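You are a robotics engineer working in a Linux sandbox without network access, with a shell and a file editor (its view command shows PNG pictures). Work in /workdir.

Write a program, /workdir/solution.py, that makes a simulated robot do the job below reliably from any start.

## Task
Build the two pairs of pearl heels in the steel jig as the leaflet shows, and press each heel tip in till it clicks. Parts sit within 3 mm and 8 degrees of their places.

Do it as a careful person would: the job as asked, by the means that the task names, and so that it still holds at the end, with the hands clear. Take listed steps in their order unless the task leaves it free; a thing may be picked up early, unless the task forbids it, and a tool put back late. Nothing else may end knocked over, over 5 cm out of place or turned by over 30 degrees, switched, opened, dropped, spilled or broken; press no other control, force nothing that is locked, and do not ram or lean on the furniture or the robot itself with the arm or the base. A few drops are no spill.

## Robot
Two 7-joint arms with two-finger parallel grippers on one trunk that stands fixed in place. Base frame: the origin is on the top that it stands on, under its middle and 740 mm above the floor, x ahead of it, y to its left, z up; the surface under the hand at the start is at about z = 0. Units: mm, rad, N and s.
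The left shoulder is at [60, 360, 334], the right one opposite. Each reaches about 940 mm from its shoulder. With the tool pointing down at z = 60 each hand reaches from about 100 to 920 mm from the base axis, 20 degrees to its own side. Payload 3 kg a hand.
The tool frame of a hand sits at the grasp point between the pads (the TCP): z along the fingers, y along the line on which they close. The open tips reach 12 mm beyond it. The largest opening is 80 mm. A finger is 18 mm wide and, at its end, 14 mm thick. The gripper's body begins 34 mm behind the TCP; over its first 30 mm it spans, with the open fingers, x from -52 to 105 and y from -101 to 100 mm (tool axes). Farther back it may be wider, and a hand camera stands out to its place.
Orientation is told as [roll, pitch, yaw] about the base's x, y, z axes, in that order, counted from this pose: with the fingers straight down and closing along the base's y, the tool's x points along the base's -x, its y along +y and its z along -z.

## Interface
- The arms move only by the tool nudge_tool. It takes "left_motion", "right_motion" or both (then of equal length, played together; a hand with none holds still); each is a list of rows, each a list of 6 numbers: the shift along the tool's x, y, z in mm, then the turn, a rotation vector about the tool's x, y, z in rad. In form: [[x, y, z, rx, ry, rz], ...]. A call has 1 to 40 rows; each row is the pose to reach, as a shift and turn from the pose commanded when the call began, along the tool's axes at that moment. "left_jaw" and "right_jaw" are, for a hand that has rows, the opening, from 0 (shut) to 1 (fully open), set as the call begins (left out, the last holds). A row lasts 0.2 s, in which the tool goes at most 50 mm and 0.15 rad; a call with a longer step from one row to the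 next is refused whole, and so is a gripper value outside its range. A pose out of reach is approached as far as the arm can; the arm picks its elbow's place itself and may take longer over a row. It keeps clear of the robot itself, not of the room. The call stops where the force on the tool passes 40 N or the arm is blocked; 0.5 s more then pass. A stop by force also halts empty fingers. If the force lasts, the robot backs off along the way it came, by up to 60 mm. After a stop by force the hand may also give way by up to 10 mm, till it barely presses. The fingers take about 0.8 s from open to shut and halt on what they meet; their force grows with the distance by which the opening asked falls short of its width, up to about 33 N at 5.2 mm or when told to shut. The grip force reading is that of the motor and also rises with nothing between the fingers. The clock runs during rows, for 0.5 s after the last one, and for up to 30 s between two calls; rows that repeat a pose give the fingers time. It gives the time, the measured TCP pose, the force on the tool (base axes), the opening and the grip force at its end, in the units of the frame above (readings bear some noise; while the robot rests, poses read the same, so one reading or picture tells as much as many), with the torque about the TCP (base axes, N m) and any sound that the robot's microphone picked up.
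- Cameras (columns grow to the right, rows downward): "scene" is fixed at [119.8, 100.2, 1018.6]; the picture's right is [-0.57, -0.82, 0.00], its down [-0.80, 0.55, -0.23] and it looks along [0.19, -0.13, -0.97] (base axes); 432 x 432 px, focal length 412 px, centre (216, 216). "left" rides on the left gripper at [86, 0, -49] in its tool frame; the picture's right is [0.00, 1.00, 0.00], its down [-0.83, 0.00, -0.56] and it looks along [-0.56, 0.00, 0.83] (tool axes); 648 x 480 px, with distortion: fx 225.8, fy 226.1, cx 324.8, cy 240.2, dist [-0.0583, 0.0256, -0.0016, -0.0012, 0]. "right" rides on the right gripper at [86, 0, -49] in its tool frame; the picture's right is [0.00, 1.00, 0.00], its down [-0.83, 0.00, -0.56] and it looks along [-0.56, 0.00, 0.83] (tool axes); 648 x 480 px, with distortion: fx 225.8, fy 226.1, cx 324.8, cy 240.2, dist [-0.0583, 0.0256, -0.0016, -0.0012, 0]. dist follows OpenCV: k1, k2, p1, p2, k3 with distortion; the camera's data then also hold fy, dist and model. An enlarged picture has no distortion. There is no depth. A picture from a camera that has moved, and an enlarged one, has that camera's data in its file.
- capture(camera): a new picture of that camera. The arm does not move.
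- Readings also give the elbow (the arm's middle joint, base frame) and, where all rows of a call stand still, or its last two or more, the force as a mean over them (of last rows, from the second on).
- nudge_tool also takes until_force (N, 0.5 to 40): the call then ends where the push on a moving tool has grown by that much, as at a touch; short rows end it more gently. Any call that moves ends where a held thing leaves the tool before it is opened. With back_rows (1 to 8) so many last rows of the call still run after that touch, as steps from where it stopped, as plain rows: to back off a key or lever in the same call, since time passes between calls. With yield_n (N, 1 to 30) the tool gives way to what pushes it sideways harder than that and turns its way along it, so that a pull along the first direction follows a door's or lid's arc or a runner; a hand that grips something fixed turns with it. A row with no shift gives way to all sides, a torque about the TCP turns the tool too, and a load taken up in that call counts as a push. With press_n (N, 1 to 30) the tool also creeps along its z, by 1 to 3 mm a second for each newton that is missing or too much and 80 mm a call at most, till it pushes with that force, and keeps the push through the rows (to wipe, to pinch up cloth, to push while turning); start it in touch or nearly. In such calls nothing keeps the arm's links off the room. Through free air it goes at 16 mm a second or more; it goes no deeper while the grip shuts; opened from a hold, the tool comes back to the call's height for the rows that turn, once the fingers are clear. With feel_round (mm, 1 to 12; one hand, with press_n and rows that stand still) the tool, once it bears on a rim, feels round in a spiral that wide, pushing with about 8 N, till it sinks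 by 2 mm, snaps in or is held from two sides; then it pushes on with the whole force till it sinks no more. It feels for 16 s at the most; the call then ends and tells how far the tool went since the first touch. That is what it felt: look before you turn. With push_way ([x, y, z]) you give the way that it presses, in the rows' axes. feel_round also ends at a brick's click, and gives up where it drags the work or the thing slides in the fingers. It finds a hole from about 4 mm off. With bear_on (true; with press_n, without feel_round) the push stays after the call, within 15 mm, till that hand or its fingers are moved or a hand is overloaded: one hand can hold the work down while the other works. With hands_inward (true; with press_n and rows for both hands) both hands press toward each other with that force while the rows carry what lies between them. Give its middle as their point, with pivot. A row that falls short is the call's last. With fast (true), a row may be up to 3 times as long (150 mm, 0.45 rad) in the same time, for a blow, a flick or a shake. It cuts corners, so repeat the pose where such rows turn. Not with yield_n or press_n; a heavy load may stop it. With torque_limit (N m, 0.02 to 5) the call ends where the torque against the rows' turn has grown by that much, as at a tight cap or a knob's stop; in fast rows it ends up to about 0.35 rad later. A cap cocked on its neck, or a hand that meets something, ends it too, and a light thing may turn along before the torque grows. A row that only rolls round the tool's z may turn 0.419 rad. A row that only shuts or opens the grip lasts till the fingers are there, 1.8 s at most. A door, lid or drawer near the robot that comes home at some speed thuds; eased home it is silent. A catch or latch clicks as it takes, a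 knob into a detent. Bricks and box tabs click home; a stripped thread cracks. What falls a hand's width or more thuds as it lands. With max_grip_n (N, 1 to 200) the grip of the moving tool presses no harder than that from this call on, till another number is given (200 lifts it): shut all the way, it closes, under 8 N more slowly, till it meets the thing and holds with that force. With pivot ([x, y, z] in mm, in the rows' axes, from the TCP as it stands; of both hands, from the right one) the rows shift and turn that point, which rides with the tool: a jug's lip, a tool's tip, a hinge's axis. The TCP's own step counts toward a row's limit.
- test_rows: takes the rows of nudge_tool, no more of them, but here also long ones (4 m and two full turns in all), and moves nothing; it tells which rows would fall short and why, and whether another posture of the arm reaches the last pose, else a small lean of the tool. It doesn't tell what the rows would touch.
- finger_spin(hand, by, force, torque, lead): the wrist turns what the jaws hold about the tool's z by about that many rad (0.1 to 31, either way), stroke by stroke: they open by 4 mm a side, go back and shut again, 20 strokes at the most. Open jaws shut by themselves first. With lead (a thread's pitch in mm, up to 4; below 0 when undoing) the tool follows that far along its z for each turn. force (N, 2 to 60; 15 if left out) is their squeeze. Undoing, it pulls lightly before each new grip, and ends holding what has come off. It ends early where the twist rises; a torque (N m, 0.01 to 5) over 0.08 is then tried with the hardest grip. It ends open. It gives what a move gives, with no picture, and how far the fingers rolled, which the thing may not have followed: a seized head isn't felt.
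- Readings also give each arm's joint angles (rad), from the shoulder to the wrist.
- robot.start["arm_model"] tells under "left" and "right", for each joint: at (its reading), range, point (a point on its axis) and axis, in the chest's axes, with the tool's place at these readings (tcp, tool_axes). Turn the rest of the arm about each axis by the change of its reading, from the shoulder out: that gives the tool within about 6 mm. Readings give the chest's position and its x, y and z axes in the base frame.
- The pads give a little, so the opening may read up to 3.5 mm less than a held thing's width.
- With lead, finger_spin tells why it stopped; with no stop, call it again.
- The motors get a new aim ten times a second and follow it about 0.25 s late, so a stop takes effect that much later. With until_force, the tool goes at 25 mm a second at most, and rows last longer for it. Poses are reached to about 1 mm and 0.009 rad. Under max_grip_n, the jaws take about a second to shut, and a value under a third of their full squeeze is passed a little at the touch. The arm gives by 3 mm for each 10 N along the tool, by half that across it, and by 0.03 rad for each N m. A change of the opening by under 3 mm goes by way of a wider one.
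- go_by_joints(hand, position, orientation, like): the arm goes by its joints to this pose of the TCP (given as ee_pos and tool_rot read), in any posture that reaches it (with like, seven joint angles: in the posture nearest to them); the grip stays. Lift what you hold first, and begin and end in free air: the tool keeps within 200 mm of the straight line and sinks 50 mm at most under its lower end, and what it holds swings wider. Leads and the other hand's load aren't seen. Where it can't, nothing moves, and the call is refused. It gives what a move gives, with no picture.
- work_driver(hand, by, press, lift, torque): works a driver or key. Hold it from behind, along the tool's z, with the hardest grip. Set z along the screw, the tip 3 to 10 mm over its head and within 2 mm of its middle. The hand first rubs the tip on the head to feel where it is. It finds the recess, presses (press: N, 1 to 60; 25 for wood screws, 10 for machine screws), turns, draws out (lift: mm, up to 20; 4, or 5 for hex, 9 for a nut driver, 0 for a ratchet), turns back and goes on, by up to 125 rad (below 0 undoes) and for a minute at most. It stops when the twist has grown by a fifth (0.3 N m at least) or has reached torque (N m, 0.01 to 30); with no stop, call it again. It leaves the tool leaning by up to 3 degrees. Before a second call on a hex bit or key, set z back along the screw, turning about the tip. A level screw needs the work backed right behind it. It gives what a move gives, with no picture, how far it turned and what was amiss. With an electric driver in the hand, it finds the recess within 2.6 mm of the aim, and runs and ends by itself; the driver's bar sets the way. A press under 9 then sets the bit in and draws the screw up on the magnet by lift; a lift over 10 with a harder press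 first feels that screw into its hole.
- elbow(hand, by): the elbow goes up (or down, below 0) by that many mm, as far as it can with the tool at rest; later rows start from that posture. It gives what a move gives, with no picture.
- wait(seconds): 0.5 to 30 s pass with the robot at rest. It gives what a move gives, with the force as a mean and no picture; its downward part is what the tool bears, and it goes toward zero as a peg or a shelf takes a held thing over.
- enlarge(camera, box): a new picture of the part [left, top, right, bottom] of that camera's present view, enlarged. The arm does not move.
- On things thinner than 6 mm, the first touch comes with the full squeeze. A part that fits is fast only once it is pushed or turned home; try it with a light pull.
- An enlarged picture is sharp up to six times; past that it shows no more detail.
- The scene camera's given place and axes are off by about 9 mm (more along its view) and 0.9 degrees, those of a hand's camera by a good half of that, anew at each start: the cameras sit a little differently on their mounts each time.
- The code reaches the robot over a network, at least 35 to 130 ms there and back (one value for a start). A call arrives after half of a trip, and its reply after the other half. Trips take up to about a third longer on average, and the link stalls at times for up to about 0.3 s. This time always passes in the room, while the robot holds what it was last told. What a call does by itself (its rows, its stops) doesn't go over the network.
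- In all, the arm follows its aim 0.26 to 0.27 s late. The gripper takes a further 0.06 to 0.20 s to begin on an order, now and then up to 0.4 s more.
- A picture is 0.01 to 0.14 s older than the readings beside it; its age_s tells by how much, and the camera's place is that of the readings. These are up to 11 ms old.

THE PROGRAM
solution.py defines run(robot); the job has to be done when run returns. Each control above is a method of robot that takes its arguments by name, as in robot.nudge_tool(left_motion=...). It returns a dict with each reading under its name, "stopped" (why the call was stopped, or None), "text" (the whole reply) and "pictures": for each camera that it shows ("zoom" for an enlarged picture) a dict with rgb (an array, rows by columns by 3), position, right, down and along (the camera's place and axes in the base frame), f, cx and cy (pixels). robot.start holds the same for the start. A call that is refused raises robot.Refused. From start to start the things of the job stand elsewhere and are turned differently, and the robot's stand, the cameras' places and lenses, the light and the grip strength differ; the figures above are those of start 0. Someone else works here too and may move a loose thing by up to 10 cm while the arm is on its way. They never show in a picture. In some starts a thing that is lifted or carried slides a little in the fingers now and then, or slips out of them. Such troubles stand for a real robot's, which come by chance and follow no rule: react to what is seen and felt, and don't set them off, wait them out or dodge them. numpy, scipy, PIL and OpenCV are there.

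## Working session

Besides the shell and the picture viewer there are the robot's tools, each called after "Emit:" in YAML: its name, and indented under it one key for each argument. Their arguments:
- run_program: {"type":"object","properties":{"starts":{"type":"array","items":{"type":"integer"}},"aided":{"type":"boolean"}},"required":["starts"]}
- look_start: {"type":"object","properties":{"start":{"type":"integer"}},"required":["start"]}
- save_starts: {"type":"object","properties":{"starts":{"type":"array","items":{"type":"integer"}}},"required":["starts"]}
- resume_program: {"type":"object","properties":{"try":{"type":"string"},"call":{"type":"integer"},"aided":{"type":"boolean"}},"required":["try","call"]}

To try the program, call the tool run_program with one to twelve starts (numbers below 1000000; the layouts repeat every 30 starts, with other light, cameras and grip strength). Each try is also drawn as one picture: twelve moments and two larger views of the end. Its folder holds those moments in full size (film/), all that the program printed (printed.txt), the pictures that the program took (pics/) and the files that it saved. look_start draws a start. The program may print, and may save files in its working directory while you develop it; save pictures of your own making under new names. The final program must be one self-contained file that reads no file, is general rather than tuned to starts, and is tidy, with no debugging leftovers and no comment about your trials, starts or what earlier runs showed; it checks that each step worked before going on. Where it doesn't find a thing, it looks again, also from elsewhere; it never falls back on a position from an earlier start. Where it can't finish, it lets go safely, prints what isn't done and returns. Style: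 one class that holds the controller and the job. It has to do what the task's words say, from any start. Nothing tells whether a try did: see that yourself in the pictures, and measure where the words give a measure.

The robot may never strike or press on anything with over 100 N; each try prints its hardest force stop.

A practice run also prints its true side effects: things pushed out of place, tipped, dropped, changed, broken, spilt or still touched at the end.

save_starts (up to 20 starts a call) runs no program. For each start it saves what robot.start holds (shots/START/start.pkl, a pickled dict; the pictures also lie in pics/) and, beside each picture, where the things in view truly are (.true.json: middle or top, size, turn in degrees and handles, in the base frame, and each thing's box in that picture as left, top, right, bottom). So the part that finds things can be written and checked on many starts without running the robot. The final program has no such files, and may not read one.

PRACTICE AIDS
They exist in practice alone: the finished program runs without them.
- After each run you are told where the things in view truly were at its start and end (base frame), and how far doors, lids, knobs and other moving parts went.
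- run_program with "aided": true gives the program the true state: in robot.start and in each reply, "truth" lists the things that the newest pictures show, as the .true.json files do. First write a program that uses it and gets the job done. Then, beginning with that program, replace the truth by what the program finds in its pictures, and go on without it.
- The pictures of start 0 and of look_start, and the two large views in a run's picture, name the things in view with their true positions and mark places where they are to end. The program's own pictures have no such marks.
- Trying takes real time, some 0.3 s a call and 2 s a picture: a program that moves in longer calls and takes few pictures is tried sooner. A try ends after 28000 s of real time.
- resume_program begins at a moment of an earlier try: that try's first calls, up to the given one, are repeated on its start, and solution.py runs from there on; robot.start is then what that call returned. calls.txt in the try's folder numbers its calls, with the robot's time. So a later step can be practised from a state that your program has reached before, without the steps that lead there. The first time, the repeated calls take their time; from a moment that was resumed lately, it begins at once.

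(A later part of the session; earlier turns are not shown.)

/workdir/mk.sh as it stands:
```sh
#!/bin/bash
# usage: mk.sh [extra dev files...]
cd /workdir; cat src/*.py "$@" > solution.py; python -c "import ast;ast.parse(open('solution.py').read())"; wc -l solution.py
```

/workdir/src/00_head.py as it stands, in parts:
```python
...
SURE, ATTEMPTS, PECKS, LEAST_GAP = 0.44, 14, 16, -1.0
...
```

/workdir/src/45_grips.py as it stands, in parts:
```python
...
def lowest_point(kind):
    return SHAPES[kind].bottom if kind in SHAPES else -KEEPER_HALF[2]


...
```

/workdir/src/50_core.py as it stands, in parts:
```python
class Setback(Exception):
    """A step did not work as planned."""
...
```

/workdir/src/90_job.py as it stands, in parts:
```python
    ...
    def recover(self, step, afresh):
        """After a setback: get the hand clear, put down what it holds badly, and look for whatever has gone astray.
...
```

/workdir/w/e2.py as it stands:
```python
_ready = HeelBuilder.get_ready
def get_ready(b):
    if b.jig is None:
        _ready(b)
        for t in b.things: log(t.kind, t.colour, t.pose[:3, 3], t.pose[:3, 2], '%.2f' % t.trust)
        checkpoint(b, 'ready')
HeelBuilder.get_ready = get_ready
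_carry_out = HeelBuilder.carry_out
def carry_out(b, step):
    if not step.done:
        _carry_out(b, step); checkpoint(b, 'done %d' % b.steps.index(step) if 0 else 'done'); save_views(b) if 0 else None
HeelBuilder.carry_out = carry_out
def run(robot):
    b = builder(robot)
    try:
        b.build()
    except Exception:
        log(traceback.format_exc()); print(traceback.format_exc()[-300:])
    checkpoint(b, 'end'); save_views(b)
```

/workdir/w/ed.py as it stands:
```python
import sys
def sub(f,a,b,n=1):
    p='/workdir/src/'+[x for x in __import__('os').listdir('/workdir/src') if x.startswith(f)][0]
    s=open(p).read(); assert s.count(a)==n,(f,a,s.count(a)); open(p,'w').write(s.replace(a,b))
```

```bash
cd /workdir; cat > w/p.py <<'EOF'
from ed import sub
sub('00', "SURE, ATTEMPTS, PECKS, LEAST_GAP = 0.44, 14, 16, -1.0", "SURE, ATTEMPTS, SEARCHES, PECKS, LEAST_GAP = 0.44, 20, 2, 16, -1.0")
sub('45', """        return Record(kind=kind, colour=colour, y=y, height=bottom - lowest_point(kind), entry=entry, thing=None, done=False)""",
"""        return Record(kind=kind, colour=colour, y=y, height=bottom - lowest_point(kind), entry=entry,
                      thing=None, done=False, vain_searches=0)""")
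sub('70', """        if not things:
            raise Setback(f'no {step.colour} {step.kind} is found')
""", """        if not things:
            step.vain_searches += 1
            raise Setback(f'no {step.colour} {step.kind} is found')
        step.vain_searches = 0
""")
sub('90', """                    self.recover(step, count % 5 == 0)
""", """                    self.recover(step, count % 5 == 0 or step.vain_searches > 0)
""")
sub('90', """            if step.done:
                return
        raise Setback(f'the {step.colour} {step.kind} could not be put in')
""", """            if step.done or step.vain_searches == SEARCHES:
                break
        if not step.done:
            raise Setback(f'the {step.colour} {step.kind} could not be put in')
""")
EOF
cd w && python p.py; cd ..; ./mk.sh w/spy.py w/e2.py; cat src/10_geom.py src/20_contour.py
```

```text
2270 solution.py


# ---------------------------------------------------------------- geometry

def unit(v):
    v = np.asarray(v, float)
    return v / np.maximum(np.linalg.norm(v, axis=-1, keepdims=True), 1e-12)


def dot(a, b):
    return np.einsum('...i,...i->...', a, b)


def turn(vector):
    """Rotation matrices of rotation vectors."""
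    return Rotation.from_rotvec(np.array(vector, float)).as_matrix()


def turn_vector(matrix):
    """Rotation vectors of rotation matrices."""
    sine = (matrix - np.swapaxes(matrix, -1, -2))[..., (2, 0, 1), (1, 2, 0)] / 2
    angle = np.arctan2(np.linalg.norm(sine, axis=-1), (np.trace(matrix, axis1=-2, axis2=-1) - 1) / 2)
    if angle.max() > 3.1:
        return Rotation.from_matrix(np.array(matrix)).as_rotvec()
    return unit(sine) * angle[..., None]


def angle_between(a, b):
    return np.arccos(np.clip(dot(unit(a), unit(b)), -1, 1))


def swing(a, b):
    """The shortest rotation that takes direction a to direction b."""
    axis = np.cross(a, b)
    if np.linalg.norm(axis) < 1e-9:
        axis = np.cross(a, [0.6, 0.48, 0.64])
    return turn(unit(axis) * angle_between(a, b))


def frame(position=(0, 0, 0), rotation=None):
    """A pose as a 4 x 4 matrix; stacks of positions or rotations give stacks of poses."""
    position = np.asarray(position, float)
    rotation = np.eye(3) if rotation is None else np.asarray(rotation, float)
    pose = np.zeros(np.broadcast_shapes(position.shape[:-1], rotation.shape[:-2]) + (4, 4))
    pose[..., :3, :3], pose[..., :3, 3], pose[..., 3, 3] = rotation, position, 1
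    return pose


def inverse(pose):
    return np.linalg.inv(pose)


def carry(pose, points):
    """Points (..., n, 3) given in a pose's own frame, in the outer frame."""
    return points @ np.swapaxes(pose[..., :3, :3], -1, -2) + pose[..., None, :3, 3]


def shifted(pose, shift):
    moved = pose.copy()
    moved[..., :3, 3] += shift
    return moved


def spins(count):
    return frame(rotation=turn(np.arange(count)[:, None] * 2 * np.pi / count * UP))


def spun_toward(pose, side):
    """The pose turned about its own z axis till its y axis comes nearest to a direction."""
    x, y, _ = side @ pose[:3, :3]
    return pose @ frame(rotation=turn(UP * np.arctan2(-x, y)))


def tool_axes(roll=0.0, pitch=0.0, yaw=0.0):
    return Rotation.from_euler('xyz', [roll, pitch, yaw]).as_matrix() @ TOOL_DOWN


def sphere_directions(count):
    k = np.arange(count) + 0.5
    z = 1 - 2 * k / count
    azimuth = k * np.pi * (3 - np.sqrt(5))
    return np.c_[np.sqrt(1 - z * z) * np.cos(azimuth), np.sqrt(1 - z * z) * np.sin(azimuth), z]


# ---------------------------------------------------------------- contour models
# A model maps eye positions (h, 3), given in the thing's frame, to its contour: points (h, n, 3),
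# unit directions across the contour, a mask of those in sight, and for each point its polarity
# (+1 brighter along that direction, -1 darker, 0 either) and the length of contour it stands for.

def edge_points(eye, points, outward, low, high, fillet, crease):
    """Contour along a level edge between two faces whose normals rise by `low` and `high` degrees."""
    sight = unit(eye[:, None] - points)
    n0, n1 = (outward * np.cos(a)[..., None] + UP * np.sin(a)[..., None] for a in np.radians([low, high]))
    f0, f1 = dot(n0, sight), dot(n1, sight)
    outline = (f0 > 0) != (f1 > 0)
    across = unit(np.cross(np.cross(UP, outward), sight))
    sense = np.where(outline, dot(across, n0 + n1), dot(across, n1 - n0))
    across = across * np.sign(sense)[..., None]
    points = points + fillet[..., None] * np.where(outline[..., None], across, unit(n0 + n1))
    return points, across, outline | (crease & (f0 > 0))


def rim_contour(shape, eye):
    rims = np.array(shape.rims, float)
    counts = np.clip((rims[:, 0] + rims[:, 2]) * 3, 16, 54).astype(int)
    r, z, fillet, low, high, crease, polarity = np.repeat(rims, counts, 0).T
    azimuth = np.concatenate([(np.arange(n) + 0.5) * 2 * np.pi / n for n in counts])
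    outward = np.c_[np.cos(azimuth), np.sin(azimuth), 0 * azimuth]
    points = outward * r[:, None] + UP * z[:, None]
    length = 2 * np.pi * (r + fillet) / np.repeat(counts, counts)
    cut = points[:, 0] < fillet - shape.flat
    points[cut, 0], outward[cut] = fillet[cut] - shape.flat, (-1, 0, 0)
    return edge_points(eye, points, outward, low, high, fillet, crease > 0) + (polarity, length)


def flank_contour(shape, eye):
    """Where the line of sight grazes the smooth sides of a turned part."""
    r, z, rise, length = np.repeat(np.array(shape.flanks, float), 2, 0).T
    rise, side = np.radians(rise), np.resize([1, -1], len(r))
    reach = np.maximum(np.hypot(eye[:, :1], eye[:, 1:2]), 1e-6)
    cosine = (r - np.tan(rise) * (eye[:, 2:] - z)) / reach
    azimuth = np.arctan2(eye[:, 1:2], eye[:, :1]) + side * np.arccos(np.clip(cosine, -1, 1))
    outward = np.stack([np.cos(azimuth), np.sin(azimuth), 0 * azimuth], -1)
    points = outward * r[:, None] + UP * z[:, None]
    across = outward * np.cos(rise)[:, None] + UP * np.sin(rise)[:, None]
    seen = (abs(cosine) < 1) & ((r < 0.7 * shape.flat) | (outward[..., 0] > -0.6))
    return points, across, seen, 0 * r, length


def ball_contour(shape, eye, count=48):
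    sight = unit(eye)[:, None]
    first = unit(np.cross(sight, [0.6, 0.48, 0.64]))
    around = (np.arange(count) * 2 * np.pi / count)[:, None]
    sine = (shape.ball / np.linalg.norm(eye, axis=1))[:, None, None]
    across = (first * np.cos(around) + np.cross(sight, first) * np.sin(around)) * np.sqrt(1 - sine ** 2) + sight * sine
    points = across * shape.ball
    seen = abs(points[..., 2]) < shape.outer[-1][0] - 0.3
    return points, across, seen, np.zeros(count), np.full(count, 2 * np.pi * shape.ball / count)


def join_contours(pieces):
    return tuple(np.concatenate([piece[k] for piece in pieces], 1 if k < 3 else 0) for k in range(5))


def within(shape, points):
    """Which points lie in the material of a turned part."""
    r, z = np.hypot(points[..., 0], points[..., 1]), points[..., 2]
    return ((r < np.interp(z, *np.transpose(shape.outer), left=0, right=0) - 0.15)
            & (r > np.interp(z, *np.transpose(shape.bore)) + 0.15) & (points[..., 0] > 0.2 - shape.flat))


def part_contour(shape, eye):
    pieces = [rim_contour(shape, eye)]
    if shape.flanks:
        pieces.append(flank_contour(shape, eye))
    if shape.ball:
        pieces.append(ball_contour(shape, eye))
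    points, across, seen, polarity, length = join_contours(pieces)
    start = points[seen]
    rays = start[:, None] + unit(eye[np.nonzero(seen)[0]] - start)[:, None] * RAY_STEPS[:, None]
    seen[seen] = ~within(shape, rays).any(1)
    return points, across, seen, polarity, length


# ---------------------------------------------------------------- fitting models to pictures

def camera_pose(picture):
    axes = np.c_[picture['right'], picture['down'], picture['along']]
    return frame(picture['position'], Rotation.from_matrix(axes).as_matrix())


def make_view(picture, pose, tool=None, opening=WIDE_OPEN):
    return Record(rgb=np.asarray(picture['rgb']), f=picture['f'], centre=np.array([picture['cx'], picture['cy']]) - 0.5,
                  pose=pose, tool=tool, screens=hand_screens(opening), blurs={})


def project(view, points):
    local = (points - view.pose[:3, 3]) @ view.pose[:3, :3]
    return view.centre + view.f * local[..., :2] / np.maximum(local[..., 2:], 1e-3)


def sight_lines(view, pixels):
    pixels = (np.asarray(pixels, float) - view.centre) / view.f
    return unit(np.concatenate([pixels, np.ones_like(pixels[..., :1])], -1) @ view.pose[:3, :3].T)


def on_level(view, pixels, height):
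    """Where the lines of sight through these pixels meet the level plane at that height."""
    lines = sight_lines(view, pixels)
    return view.pose[:3, 3] + lines * (height - view.pose[2, 3]) / np.minimum(lines[..., 2:], -1e-3)


def in_picture(view, pixels, margin=3):
    rows, columns = view.rgb.shape[:2]
    return ((pixels > margin) & (pixels < (columns - 1 - margin, rows - 1 - margin))).all(-1)


def sample(image, pixels):
    """Interpolated values of an image at pixels of any shape (..., 2)."""
    flat = pixels.reshape(-1, 2).astype(np.float32)
    padded = np.zeros((len(flat) // 1024 + 1, 1024, 2), np.float32)
    padded.reshape(-1, 2)[:len(flat)] = flat
    values = cv2.remap(image, padded, None, cv2.INTER_LINEAR, borderMode=cv2.BORDER_REPLICATE)
    return values.reshape((-1,) + image.shape[2:])[:len(flat)].reshape(pixels.shape[:-1] + image.shape[2:])


def smoothed(view, sigma):
    """The picture blurred by about sigma pixels, on a scale on which shade hides no contrast."""
    level = int(np.clip(round(2 * np.log2(max(sigma, 0.1))), 0, 8))
    if level not in view.blurs:
        tone = 50 * np.log(view.rgb.astype(np.float32) + 45)
        view.blurs[level] = cv2.GaussianBlur(tone, (0, 0), 2 ** (level / 2))
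    return view.blurs[level], 2 ** (level / 2)


def unhidden(view, points):
    """Which points are in the picture and not behind the fingers or the hand."""
    pixels = project(view, points)
    clear = in_picture(view, pixels) & ((points - view.pose[:3, 3]) @ view.pose[:3, 2] > 10)
    if view.tool is not None:
        to_tool = inverse(view.tool)
        eye = carry(to_tool, view.pose[None, :3, 3])[0]
        span = carry(to_tool, points) - eye
        span[abs(span) < 1e-9] = 1e-9
        for low, high in view.screens:
            a, b = (low - eye) / span, (high - eye) / span
            enter, leave = np.minimum(a, b).max(-1), np.maximum(a, b).min(-1)
            clear &= (enter > leave) | (enter > 1) | (leave < 0)
    return clear


def find_edges(view, points, across, polarity, reach):
    """For each contour point: how far (mm) the likeliest edge within reach lies, and how clear it is (0 to 1)."""
    pixels = project(view, points)
    stride = project(view, points + 0.1 * across) * 10 - pixels * 10
    scale = np.median(np.linalg.norm(stride, axis=1))
    step = max(reach / 5, 0.6 / scale)
    image, sigma = smoothed(view, 0.8 * step * scale)
    offsets = np.arange(-7, 8) * step
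    profile = sample(image, pixels[:, None] + stride[:, None] * offsets[:, None])
    slope = (profile[:, 2:] - profile[:, :-2]) * max(1, sigma / (step * scale))
    bright = slope.mean(2)
    power = np.sqrt(bright ** 2 + 2 * ((slope - bright[..., None]) ** 2).sum(2))
    power = np.where(polarity[:, None] * bright < 0, 0.15 * power, power)
    before, here, after = power[:, :-2], power[:, 1:-1], power[:, 2:]
    merit = ((here >= before) & (here >= after)) * here / (here + 12) * np.exp(-0.5 * (np.arange(-5, 6) / 3.5) ** 2)
    row, best = np.arange(len(points)), merit.argmax(1)
    before, here, after = before[row, best], here[row, best], after[row, best]
    offset = (best - 5 + np.clip(0.5 * (before - after) / np.minimum(before - 2 * here + after, -1e-6), -.5, .5)) * step
    along = unit(stride[:, ::-1] * (1, -1)) * sigma * 1.5
    ends = sample(image, (pixels + stride * offset[:, None])[:, None] + np.stack([along, -along], 1))
    here = np.maximum(here - 0.7 * abs((ends[:, 0] - ends[:, 1]).mean(1)), 0)
    return offset, (merit[row, best] > 0) * here ** 2 / (here ** 2 + 2.5 ** 2)


def seen_from(view, poses):
    """Where the camera is, in the frame of each pose."""
    return np.einsum('hji,hj->hi', poses[:, :3, :3], view.pose[:3, 3] - poses[:, :3, 3])


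def measure(view, model, poses, reach):
    """Compare a model at several poses with one picture. One row for each contour point in sight."""
    points, across, seen, polarity, length = model(seen_from(view, poses))
    points, across = carry(poses, points), across @ np.swapaxes(poses[:, :3, :3], 1, 2)
    seen[seen] = unhidden(view, points[seen])
    owner, index = np.nonzero(seen)
    points, across = points[seen], across[seen]
    offset, clarity = find_edges(view, points, across, polarity[index], reach) if len(owner) else np.zeros((2, 0))
    return Record(owner=owner, index=index, points=points, across=across, offset=offset, clarity=clarity,
                  length=length[index])


def fit(views, model, poses, reaches, prior=None):
    """Draw each pose onto the edges of the pictures, searching `reaches` mm in turn.

    prior(poses) gives further equations: rows (h, k, 6) on shift and turn, and their right sides (h, k).
    Returns the poses, the length of contour that each explains, and the share that this is of all in sight.
    """
    poses = np.array(poses, float).reshape(-1, 4, 4)
    count = len(poses)
    for reach in reaches:
        found = [measure(view, model, poses, reach) for view in views]
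        owner, points, across, offset, clarity, length = (
            np.concatenate([getattr(f, name) for f in found])
            for name in ('owner', 'points', 'across', 'offset', 'clarity', 'length'))
        rows = np.c_[across, np.cross(points - poses[owner, :3, 3], across)]
        gather = sparse.csr_matrix((np.ones(len(owner)), (owner, np.arange(len(owner)))), (count, len(owner)))
        base = np.tile(np.diag([0.05] * 3 + [8.0] * 3) / reach ** 2, (count, 1, 1))
        pull = np.zeros((count, 6))
        if prior:
            extra, wanted = prior(poses)
            base += np.swapaxes(extra, 1, 2) @ extra
            pull += np.einsum('hki,hk->hi', extra, wanted)
        squares = (rows[:, :, None] * rows[:, None]).reshape(-1, 36)
        miss = offset
        for spread in (0.6 * reach, 0.35 * reach, 0.25 * reach):
            weight = clarity / (1 + (miss / spread) ** 2) ** 2 / (0.08 + 0.4 * reach) ** 2
            normal = base + (gather @ (squares * weight[:, None])).reshape(-1, 6, 6)
            step = np.linalg.solve(normal, (pull + gather @ (rows * (weight * offset)[:, None]))[..., None])[..., 0]
            miss = offset - dot(rows, step[owner])
        poses = frame(poses[:, :3, 3] + step[:, :3], turn(step[:, 3:]) @ poses[:, :3, :3])
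    explained = gather @ (length * clarity * np.exp(-0.5 * (miss / (0.06 + 0.25 * reach)) ** 2))
    return poses, explained, explained / np.maximum(gather @ length, 1e-6)
```

```bash
cd /workdir; sed -n 1,186p src/40_arm.py; sed -n 221,260p src/40_arm.py; nproc; uptime
```

```text
# ---------------------------------------------------------------- arm, hand and room
# The robot is modelled by balls (x, y, z, radius), the room by boxes and upright cylinders.

def finger_balls(opening):
    tip = [(x, y, z, 2.0) for x in (-7, 0, 7) for y in (2, 7, 12) for z in (10, 3, -4)]
    shank = [(x, y, z, 5.5) for x in (-5, 5) for y, z in ((11, -11), (15, -19), (20, -27))]
    one = np.array(tip + shank) + (0, opening / 2, 0, 0)
    return np.vstack([one, one * (1, -1, 1, 1)])


HAND_BALLS = np.array(
    [(x * (1 - 0.3 * (abs(y) > 90)), y, -41, 7) for x in (-14, 0, 14) for y in np.linspace(-94, 94, 19)]
    + [(0, y, z, 23) for y in np.linspace(-79, 79, 9) for z in (-60, -88)]
    + [(x, y, z, 8) for x in (-45, -32) for y in (-10, 0, 10) for z in (-53, -77)]
    + [(92, y, -63, 20) for y in (-4, 4)] + [(65, 0, -78, 9), (45, 0, -88, 9)]
    + [(0, 0, z, 48) for z in (-135, -175, -215, -250)] + [(0, y, -132, 26) for y in (-72, 72)], float)
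HAND_HULL = np.array([(0, -81, -50, 26), (0, 81, -50, 26), (0, -40, -55, 28), (0, 40, -55, 28), (-30, 0, -55, 30),
                      (82, 0, -60, 25), (0, -51, 4, 15), (0, 51, 4, 15), (0, 0, -130, 58), (0, 0, -210, 64)], float)
TRUNK_BALLS = np.array([(0, 0, z, 42) for z in range(60, 1100, 40)] + [(0, 0, 15, 52)], float)


def hand_screens(opening):
    """Boxes, in the tool's frame, that hide things from the hand's camera."""
    side = opening / 2
    boxes = [((-9.6, side - 0.5, -7), (9.6, side + 15, 12.6)), ((-11, side + 5, -18), (11, side + 22, -5)),
             ((-11, side + 10, -40), (11, side + 29, -17))]
    boxes += [((a[0], -b[1], a[2]), (b[0], -a[1], b[2])) for a, b in boxes]
    return np.array(boxes + [((-23, -103, -110), (23, 103, -33))], float)


def make_arm(model, chest):
    """Joint axes and balls of one arm at its start posture."""
    points, axes = carry(chest, np.array(model['point'])), unit(model['axis']) @ chest[:3, :3].T
    tool = chest @ frame(model['tcp'], Rotation.from_matrix(np.transpose(model['tool_axes'])).as_matrix())
    shoulder, elbow, wrist = points[1], points[3], points[5]
    upper, fore = unit(points[2] - shoulder), axes[4] * np.sign(axes[4] @ (wrist - elbow))
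    balls = [(0, shoulder * (1, 1, 0) + (x, 0, z), r)
             for x, z, r in ((-2, 41, 101), (-60, 30, 95), (0, 95, 102), (0, 165, 68), (0, 220, 58), (0, 285, 62))]
    balls += [(1, shoulder + axes[1] * side, r) for side, r in ((-62, 70), (0, 80), (62, 70))]
    balls += [(2, shoulder + upper * along, 68) for along in (70, 130, 190, 250)]
    balls += [(3, elbow + axes[3] * side, 60) for side in (-52, 52)]
    balls += [(5, wrist - fore * back + axes[5] * side, r) for back, side, r in (
        (340, 0, 60), (280, 0, 56), (225, 0, 54), (165, 45, 42), (110, 72, 36), (55, 80, 40), (0, 78, 52))]
    balls += [(6, wrist, 54), (6, (wrist + tool[:3, 3] - WRIST * tool[:3, 2]) / 2, 52)]
    link, centre, radius = (np.array(column) for column in zip(*balls))
    low, high = np.transpose(model['range'])
    twists = np.zeros((7, 4, 4))
    twists[:, :3, :3], twists[:, :3, 3] = np.cross(np.eye(3), axes[:, None]), np.cross(points, axes)
    return Record(at=np.array(model['at']), low=low, high=high, points=points, axes=axes, twists=twists, tool=tool,
                  base=shoulder * (1, 1, 0), link=link, centre=centre, radius=radius.astype(float), yaw_sign=np.sign(axes[0, 2]))


def link_poses(arm, joints):
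    """How each link (n, 8) has moved from the start posture."""
    angles = (joints - arm.at)[..., None, None]
    turns = np.eye(4) + np.sin(angles) * arm.twists + (1 - np.cos(angles)) * (arm.twists @ arm.twists)
    links = np.tile(np.eye(4), (len(joints), 8, 1, 1))
    for k in range(7):
        links[:, k + 1] = links[:, k] @ turns[:, k]
    return links


def tool_pose(arm, joints):
    return link_poses(arm, np.atleast_2d(joints))[:, 7] @ arm.tool


def arm_balls(arm, joints):
    """Centres of the arm's balls (n, m, 3) and the tool's poses."""
    links = link_poses(arm, np.atleast_2d(joints))
    moved = links[:, arm.link]
    return np.einsum('nmij,mj->nmi', moved[..., :3, :3], arm.centre) + moved[..., :3, 3], links[:, 7] @ arm.tool


def solve_joints(arm, goals, joints, rounds=16, margin=0.06):
    """Joint angles for the goals, from the given ones on, and which goals they reach."""
    joints = np.array(joints, float)
    for _ in range(rounds + 1):
        links = link_poses(arm, joints)
        tool = links[:, 7] @ arm.tool
        error = np.c_[(goals[..., :3, 3] - tool[:, :3, 3]) / 300,
                      turn_vector(goals[..., :3, :3] @ np.swapaxes(tool[:, :3, :3], 1, 2))]
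        if abs(error).max() < 2e-4:
            break
        axes = np.einsum('nkij,kj->nki', links[:, :7, :3, :3], arm.axes)
        points = np.einsum('nkij,kj->nki', links[:, :7, :3, :3], arm.points) + links[:, :7, :3, 3]
        columns = np.concatenate([np.cross(axes, tool[:, None, :3, 3] - points) / 300, axes], 2)
        for _ in range(2):
            step = (columns @ np.linalg.solve(np.swapaxes(columns, 1, 2) @ columns + 4e-4 * np.eye(6), error[..., None]))[..., 0]
            stuck = ((joints <= arm.low + margin) & (step < 0)) | ((joints >= arm.high - margin) & (step > 0))
            if not stuck.any():
                break
            columns = columns * ~stuck[..., None]
        step /= np.maximum(1, abs(step).max(1, keepdims=True) / 0.5)
        joints = np.clip(joints + step, arm.low + margin, arm.high - margin)
    return joints, np.linalg.norm(error, axis=1) < 3e-3


def joint_seeds(arm, tools, swivel):
    """Rough joint angles for tool poses, with the elbow swung aside by `swivel`."""
    wrist = tools[:, :3, 3] - WRIST * tools[:, :3, 2] - arm.base
    reach = np.hypot(wrist[:, 0], wrist[:, 1])
    seeds = np.zeros((len(tools), 7))
    seeds[:, 1] = np.interp(reach, (150, 400, 750), (-0.2, 0.2, 1.1)) - np.clip(wrist[:, 2] - 330, 0, 400) / 450
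    seeds[:, 3] = np.interp(np.linalg.norm(wrist - (0, 0, 334), axis=1), (200, 450, 720), (2.95, 2.25, 0.8))
    seeds[:, 0], seeds[:, 2] = arm.yaw_sign * np.arctan2(wrist[:, 1], wrist[:, 0]) - swivel, swivel
    seeds[:, 5] = np.pi - seeds[:, 1] - seeds[:, 3]
    axes = tool_pose(arm, seeds)[:, :3, :3]
    spin = arm.yaw_sign * np.arctan2(dot(tools[:, :3, 0], axes[..., 1]), dot(tools[:, :3, 0], axes[..., 0]))
    middle = (arm.low[6] + arm.high[6]) / 2
    seeds[:, 6] = (spin - middle + np.pi) % (2 * np.pi) - np.pi + middle
    return np.clip(seeds, arm.low + 0.1, arm.high - 0.1)


def strain(arm, joints):
    """A cost for postures near the joints' ends, stretched out or twisted."""
    slack = np.minimum(joints - arm.low, arm.high - joints)
    return (12 * (np.maximum(0.4 - slack, 0) ** 2).sum(1) + 4 * np.maximum(1.1 - joints[:, 3], 0) ** 2
            + 0.15 * abs(joints[:, 2]) + 0.1 * abs(joints[:, 4]))


def robot_balls(arm, joints):
    """Arm and hand as few balls: centres (n, m, 3), radii and the link of each."""
    centres, tools = arm_balls(arm, joints)
    return (np.concatenate([centres, carry(tools, HAND_HULL[:, :3])], 1), np.r_[arm.radius, HAND_HULL[:, 3]],
            np.r_[arm.link, np.full(len(HAND_HULL), 7)])


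def ball_gaps(centres, radii, others, other_radii):
    """The smallest gap between two sets of balls, for each posture."""
    squares = dot(centres, centres)[..., None] + dot(others, others)[..., None, :] - 2 * centres @ np.swapaxes(others, -1, -2)
    return (np.sqrt(np.maximum(squares, 0)) - radii[:, None] - other_radii).min((-1, -2))


def hull_gaps(tools, balls):
    """The smallest gap between the hand and some balls, for each tool pose."""
    return ball_gaps(carry(tools, HAND_HULL[:, :3]), HAND_HULL[:, 3], balls[:, :3], balls[:, 3])


def box(pose, low, high):
    low, high = np.array(low, float), np.array(high, float)
    return Record(pose=pose @ frame((low + high) / 2), half=(high - low) / 2, round=False)


def cylinder(pose, radius, low, high):
    return Record(pose=pose @ frame(UP * (low + high) / 2), half=np.array([radius, radius, (high - low) / 2]), round=True)


def solids_of(kind, pose):
    if kind == 'keeper':
        return [box(pose, -KEEPER_HALF, KEEPER_HALF)]
    tiers = {'block': [(21.7, 0, 10), (18.5, 10, 16), (14.5, 16, 21), (12.5, 21, SHOULDER), (4, SHOULDER, TUBE_TOP)],
             'ring': [(12.5, -3.75, 3.75)], 'pearl': [(15, -7, 7), (12.5, -13, 13)],
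             'tip': [(9, -5.5, 6), (1.6, -17.4, -5.5)]}[kind]
    return [cylinder(pose, *tier) for tier in tiers]


def balls_of(kind):
    """Balls that stand for a carried thing, in its own frame."""
    if kind == 'keeper':
        return np.array([(x, y, 0, 6) for x in (-21, 0, 21) for y in np.linspace(-141, 141, 19)], float)
    return np.array({'block': [(14 * np.cos(a), 14 * np.sin(a), 7, 8) for a in np.arange(8) * np.pi / 4],
                     'ring': [(8 * np.cos(a), 8 * np.sin(a), 0, 4.5) for a in np.arange(8) * np.pi / 4],
                     'pearl': [(0, 0, 0, 15)], 'tip': [(0, 0, 0, 10), (0, 0, -14, 3.5)]}[kind], float)


def room_gaps(solids, centres, radii, floor=0.0, most=40.0):
    """The smallest gap between balls (n, m, 3) and the solids or a floor, for each of the n; `most` at the most."""
    points, radii = np.ascontiguousarray(centres.reshape(-1, 3).T), np.tile(radii, len(centres))
    gaps = np.minimum(points[2] - radii - floor, most)
    low, high = points - radii - most, points + radii + most
    lowest, highest = low.min(1), high.max(1)
    for solid in solids:
        middle, extent = solid.pose[:3, 3], abs(solid.pose[:3, :3]) @ solid.half
        if (middle + extent < lowest).any() or (middle - extent > highest).any():
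            continue
        near = np.flatnonzero((low[2] < middle[2] + extent[2]) & (low[1] < middle[1] + extent[1]) & (high[1] > middle[1] - extent[1])
                              & (low[0] < middle[0] + extent[0]) & (high[0] > middle[0] - extent[0]))
        local = abs(solid.pose[:3, :3].T @ (points[:, near] - middle[:, None]))
        excess = np.array([np.hypot(local[0], local[1]), local[2]]) - solid.half[1:, None] if solid.round else local - solid.half[:, None]
        distance = np.sqrt((np.maximum(excess, 0) ** 2).sum(0)) + np.minimum(excess.max(0), 0)
        gaps[near] = np.minimum(gaps[near], distance - radii[near])
    return gaps.reshape(len(centres), -1).min(1)




def joint_line(arm, start, goal):
    """Postures along a straight move of the joints, some 20 mm apart at the hand."""
    places = tool_pose(arm, np.linspace(start, goal, 7))[:, :3, 3]
    length = np.linalg.norm(np.diff(places, axis=0), axis=1).sum() + 110 * abs(goal - start)[4:].sum()
    return np.linspace(start, goal, int(length / 20) + 3)


def short_legs(arm, start, goal):
    """A straight move of the joints, cut up so that the tool keeps near a straight line in each leg."""
    places = tool_pose(arm, np.linspace(start, goal, 9))[:, :3, 3]
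    bow = np.linalg.norm(places - np.linspace(places[0], places[-1], 9), axis=1).max()
    if bow < 130 and places[:, 2].min() > min(places[0, 2], places[-1, 2]) - 30:
        return [goal]
    return short_legs(arm, start, (start + goal) / 2) + short_legs(arm, (start + goal) / 2, goal)


def via_postures(arm, start, goal):
    """Raised, drawn back, opened and swung ahead variants of the postures between two."""
    vias = []
    for between in np.linspace(start, goal, 5):
        for back, unfold, ahead in ((0.15, 0, 0), (0.35, 0, 0), (0.7, 0, 0), (0.5, -0.4, 0), (0, 0.3, 0), (0.2, 0.3, 0),
                                    (0.3, 0.8, 0), (0.9, 0.3, 0), (0, 0, 0.25), (0.25, 0, 0.25), (0.6, 0, 0.6)):
            raised = between - np.array([ahead * np.sign(between[0] + between[2]), back, 0, unfold, 0, -back - unfold, 0])
            level = np.array([raised[0] + raised[2], raised[1], 0, raised[3], 0, np.pi - raised[1] - raised[3], raised[6]])
            vias += [raised, level]
    return np.clip(vias, arm.low + 0.15, arm.high - 0.15)


def viewing_pose(mount, point, offset, yaw):
    """The tool pose that puts the camera at `offset` from a point and shows that point clear of the fingers."""
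    level = tool_axes(yaw=yaw)
    sight = mount[:3, :3] @ unit((0, -0.2, 1))
    axes = swing(level @ sight, -unit(offset)) @ level
    return frame(point + offset - axes @ mount[:3, 3], axes)
2
 08:29:58 up 13:25,  0 users,  load average: 0.00, 0.00, 0.09
```

```bash
cd /workdir; cp -r src src_with_logs; cat > w/strip.py <<'EOF'
import re,glob
for f in sorted(glob.glob('/workdir/src/*.py')):
    out=[]
    for l in open(f):
        if re.match(r'\s*(log\(|checkpoint\(|view\.fits)', l): continue
        out.append(l)
    open(f,'w').write(''.join(out))
EOF
python w/strip.py; ./mk.sh; grep -n -E "log\(|checkpoint|\.fits" solution.py; awk 'length>120' solution.py | wc -l; awk 'length>130' solution.py | wc -l; python -m pyflakes solution.py 2>&1 | head; python -m pycodestyle --version; awk 'length>120{print FILENAME":"FNR": "$0}' src/*.py
```

```text
2172 solution.py
286:        tone = 50 * np.log(view.rgb.astype(np.float32) + 45)
497:    red, green, blue = np.moveaxis(np.log(np.asarray(rgb, np.float32) + 12), -1, 0)
65
20
python3.13: No module named pyflakes
src/00_head.py:63:         flat=99, ball=14.98, righting=2.5, width=30.0, grip=(-5.0, 5.0), floor=-12.0, bottom=-13.0, top=13.0, middle=0.0,
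src/25_models.py:20:     table = np.vstack([np.c_[points, np.full(len(points), z), outward, 0 * length, length, np.tile(rest, (len(points), 1))]
src/25_models.py:74:         twist = turn_vector(target[:3, :3] @ np.swapaxes(poses[:, :3, :3], 1, 2)) if spin else np.cross(poses[:, :3, 2], axes[2])
src/25_models.py:120:     return np.stack([(red + green + blue) / 3, green - (red + blue) / 2 + 0.3 * (blue - red), blue - (red + green) / 2], -1)
src/30_detect.py:136:         section = np.c_[np.cos(around), np.sin(around)] if solid.round else np.array([(1, 1), (1, -1), (-1, -1), (-1, 1)])
src/30_detect.py:137:         corners = carry(solid.pose, np.vstack([np.c_[section, np.full(len(section), z)] for z in (-1, 1)]) * (solid.half + grow))
src/30_detect.py:187:             and np.mean(colours[:, 1] > 0.155) < 0.25 + 2 * max(found.trust - SURE, 0) and straightness(view, found) < 0.8
src/30_detect.py:193:     found = [best_fit([view], kind, likely_poses(view, kind, UP[None], places_round(point, radius, 1.5), supports, 1.5, 4),
src/30_detect.py:269:     level, leaning = (best_fit([view], 'keeper', starts, held_near(near, 10, lean), reaches) for near, lean in ((flat, 0.001), (rough, 0.1)))
src/30_detect.py:278:     blue = cv2.morphologyEx((valid & (colour_features(image)[..., 2] > 0.35)).astype(np.uint8), cv2.MORPH_OPEN, np.ones((2, 2)))
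src/40_arm.py:52:                   base=shoulder * (1, 1, 0), link=link, centre=centre, radius=radius.astype(float), yaw_sign=np.sign(axes[0, 2]))
src/40_arm.py:90:             step = (columns @ np.linalg.solve(np.swapaxes(columns, 1, 2) @ columns + 4e-4 * np.eye(6), error[..., None]))[..., 0]
src/40_arm.py:132:     squares = dot(centres, centres)[..., None] + dot(others, others)[..., None, :] - 2 * centres @ np.swapaxes(others, -1, -2)
src/40_arm.py:147:     return Record(pose=pose @ frame(UP * (low + high) / 2), half=np.array([radius, radius, (high - low) / 2]), round=True)
src/40_arm.py:178:         near = np.flatnonzero((low[2] < middle[2] + extent[2]) & (low[1] < middle[1] + extent[1]) & (high[1] > middle[1] - extent[1])
src/40_arm.py:181:         excess = np.array([np.hypot(local[0], local[1]), local[2]]) - solid.half[1:, None] if solid.round else local - solid.half[:, None]
src/40_arm.py:193:         solids += [cylinder(jig @ frame((0, y, 0)), 8, 0, POST_SHOULDER), cylinder(jig @ frame((0, y, 0)), 4, 0, POST_TOP),
src/40_arm.py:245:             raised = between - np.array([ahead * np.sign(between[0] + between[2]), back, 0, unfold, 0, -back - unfold, 0])
src/40_arm.py:246:             level = np.array([raised[0] + raised[2], raised[1], 0, raised[3], 0, np.pi - raised[1] - raised[3], raised[6]])
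src/45_grips.py:56:                     far_tip = np.array([KEEPER_HALF[0] + 3, y, max(lean * 20 - 5.5, MAT_TOP + 2 + lean * 80 - level[2, 3])])
src/45_grips.py:91:     hand, fingers = ((carry(tools, balls[:, :3])[..., 2] - balls[:, 3]).min(1) for balls in (HAND_BALLS, finger_balls(0)))
src/45_grips.py:110:     stacks = {'pink': (('ring', 'gold', 0), ('pearl', 'white', 7.5)), 'silver': (('pearl', 'grey', 0), ('ring', 'silver', 26))}
src/50_core.py:57:             if self.note(hand, self.robot.nudge_tool(**{f'{hand}_motion': self.rows(hand, chunk)}, **options), chunk[-1]):
src/50_core.py:66:         """Close in on a pose in short steps. Returns the aim for it that makes up for the arm's error at a key point."""
src/50_core.py:78:         """Draw the hand up to that height, out of whatever it is in. Empty fingers then open, out of the camera's way."""
src/50_core.py:82:             self.nudge(hand, [shifted(start, way * min(rise, length)) for rise in np.r_[3, 8, np.arange(16, length + 20, 20)]])
src/50_core.py:107:         others, other_radii, _ = robot_balls(self.arms[other], self.joints(other) if other_joints is None else other_joints)
src/50_core.py:110:                           ball_gaps(centres[:, links >= 6], radii[links >= 6], centres[:, links <= 2], radii[links <= 2]))
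src/50_core.py:134:             left = np.flatnonzero((costs > 0.4) & (np.linalg.norm(tools[:, :3, 3] - WRIST * tools[:, :3, 2] - arm.points[1], axis=1) < 800))
src/50_core.py:141:                 cost = np.maximum(cost, np.where(solved & (gaps > LEAST_GAP), strain(arm, joints) + 6 * np.maximum(1 - gaps / 40, 0) ** 2, np.inf))
src/50_core.py:239:         middle = (lens['cx'], lens['cy']) + lens['f'] * slope * (1 + lens['dist'][0] * square + lens['dist'][1] * square ** 2)
src/50_core.py:240:         half = np.array([columns, rows]) * np.clip(lens['f'] * radius * np.sqrt(1 + square) / max(local[2], 10) / rows, 1 / 12, 0.45)
src/50_core.py:242:         picture = self.robot.enlarge(camera=hand, box=np.r_[middle - half, middle + half].astype(int).tolist())['pictures']['zoom']
src/50_core.py:250:         tools = np.array([viewing_pose(self.mount[hand], point, one * distance, angle) for one in sides for angle in yaws])
src/50_core.py:267:             mount, jig, quality = calibrate(views, *rough_calibration(views, seen_at, self.mount[hand]), (2.5, 1.5, 0.8, 0.5, 0.4))
src/60_find.py:16:             solid for thing in self.things if thing.placed or thing.kind == 'keeper' for solid in solids_of(thing.kind, thing.pose)]
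src/60_find.py:23:         if any(thing.kind != found.kind and thing.merit > found.merit and support(view, thing.kind, thing.pose, 0.5) > 0.4 for thing in rivals):
src/60_find.py:52:             if thing.kind in SHAPES and unhidden(view, corners).all() and support(view, thing.kind, thing.pose, 0.8) < 0.3:
src/60_find.py:59:             if abs(spot - point)[:2].max() > radius or any(np.linalg.norm(spot - other) < 12 for other in self.blemishes):
src/60_find.py:78:         fields = carry(self.jig, np.array([(x, y, 10.0) for k, y in enumerate((-337, -112, 112, 337)) for x in (-190, 55)[::1 - 2 * (k % 2)]]))
src/60_find.py:93:                 if found.share > 0.42 and all(support(one, thing.kind, found.pose, 0.4) > 0.33 for one in (thing.view, view)):
src/70_pick.py:30:             costs[clear] += effort + (0 if near is None else 0.2 * np.linalg.norm((joints[clear] - near) * JOINT_WEIGHTS, axis=1))
src/70_pick.py:51:                 plan.cost, plan.opening = plan.cost + min(wide, narrow), width_of(thing.kind) + (14 if wide <= narrow else 6)
src/70_pick.py:53:                     best[plan.lean, plan.spin] = min(best.get((plan.lean, plan.spin), plan), plan, key=lambda one: one.cost)
src/70_pick.py:54:             waiting = [plan for plan in waiting if plan.cost + 0.2 < getattr(best.get((plan.lean, plan.spin)), 'cost', np.inf)]
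src/70_pick.py:66:             costs = [plan.cost for plan in batch] + effort + 0.2 * np.linalg.norm((joints - self.joints(hand)) * JOINT_WEIGHTS, axis=1)
src/70_pick.py:71:                     placing_costs[key] = self.best_placing(hand, step, thing, inverse(plan.tool) @ thing.pose).cost if step else 0
src/70_pick.py:73:                     best = Record(hand=hand, thing=thing, tool=plan.tool, hover=shifted(plan.tool, way_up(plan.tool) * HOVER),
src/70_pick.py:92:                 reach = max(np.linalg.norm(pose[:3, 3] - self.arms[hand].base) for pose in [thing.pose] + ([self.target(step)] if step else []))
src/70_pick.py:170:         costs = np.maximum(80 - room, 0) / 12 + np.linalg.norm(spots - self.tool(self.hand)[:3, 3], axis=1) / 400 + (abs(grid[:, 0]) + reach) / 200
src/70_pick.py:198:         gaps = [room_gaps(self.kit_solids(thing), track[:, k:], np.zeros(3 - k), -100, 60) - radius_of(thing.kind) for k in (0, 2)]
src/70_pick.py:201:         tools = fingertip_poses(np.r_[middle[:2], thing.pose[2, 3] + resting_height(thing.kind, -thing.pose[None, :3, 2])[0]])
src/70_pick.py:206:             costs = self.crowding(tools, UP, WIDE_OPEN, thing) + self.crowding(ends, UP, WIDE_OPEN, thing) + max(35 - room[way], 0) / 3
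src/70_pick.py:232:             self.nudge(hand, [self.aim[hand]] * 4 + list(line_of_poses(self.aim[hand], shifted(self.aim[hand], plan.shift), 2)),
src/70_pick.py:258:         tools = keeper.pose @ frame(UP * max(9, MAT_TOP + 14 - keeper.pose[2, 3])) @ spins(2) @ frame(rotation=TOOL_DOWN)
src/70_pick.py:267:         if abs(gap[:, 3] / (30, 20, 2)).max() > 1 or angle_between(keeper.pose[:3, 2], UP) > 0.03 or abs(keeper.pose[:3, 1] @ goal[:3, 0]) > 0.02:
src/70_pick.py:271:             self.glide(hand, shifted(self.aim[hand], (goal - self.tool(hand) @ grip)[:3, 3] * (1, 1, 0)), 3, until_force=15)
src/70_pick.py:279:         self.use(min(self.mat, key=lambda hand: abs(np.linalg.norm(self.jig[:3, 3] - self.arms[hand].base) - 450) - 100 * (hand == self.hand)))
src/70_pick.py:287:                           and room_gaps(solids_of(thing.kind, thing.pose), carry(goal[None], balls[:, :3]), balls[:, 3])[0] < 1]
src/80_place.py:28:         view = self.look(hand, self.jig[:3, 3] + self.jig[:3, 1] * step.y + UP * (POCKET_RIM if kind == 'jig' else 60), 75)
src/80_place.py:39:         """Lower the held thing into its seat, trying lightly round about where it meets the rim. Tells whether it is in."""
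src/80_place.py:55:             self.nudge(hand, [self.aim[hand]] * 2, press_n=6, feel_round=2, push_way=(-UP @ self.aim[hand][:3, :3]).tolist())
src/80_place.py:102:         return (share > 0.38 and not hides_lean(view.pose[:3, 3], step.kind, target) and np.linalg.norm(shift[:2]) < 2.8 and -2.8 < shift[2] < (8 if step.kind == 'tip' else 2.5)
src/80_place.py:112:             seen = seen or (self.stand_over(hand, middle_of(step.kind, target), distance, side) and self.seen_in_place(hand, step))
src/90_job.py:105:         print(f'Not done: {", ".join(left)}.' if left else 'Both pairs of heels are built, and all four tips are pressed home.')
python3.13: No module named pycodestyle
```

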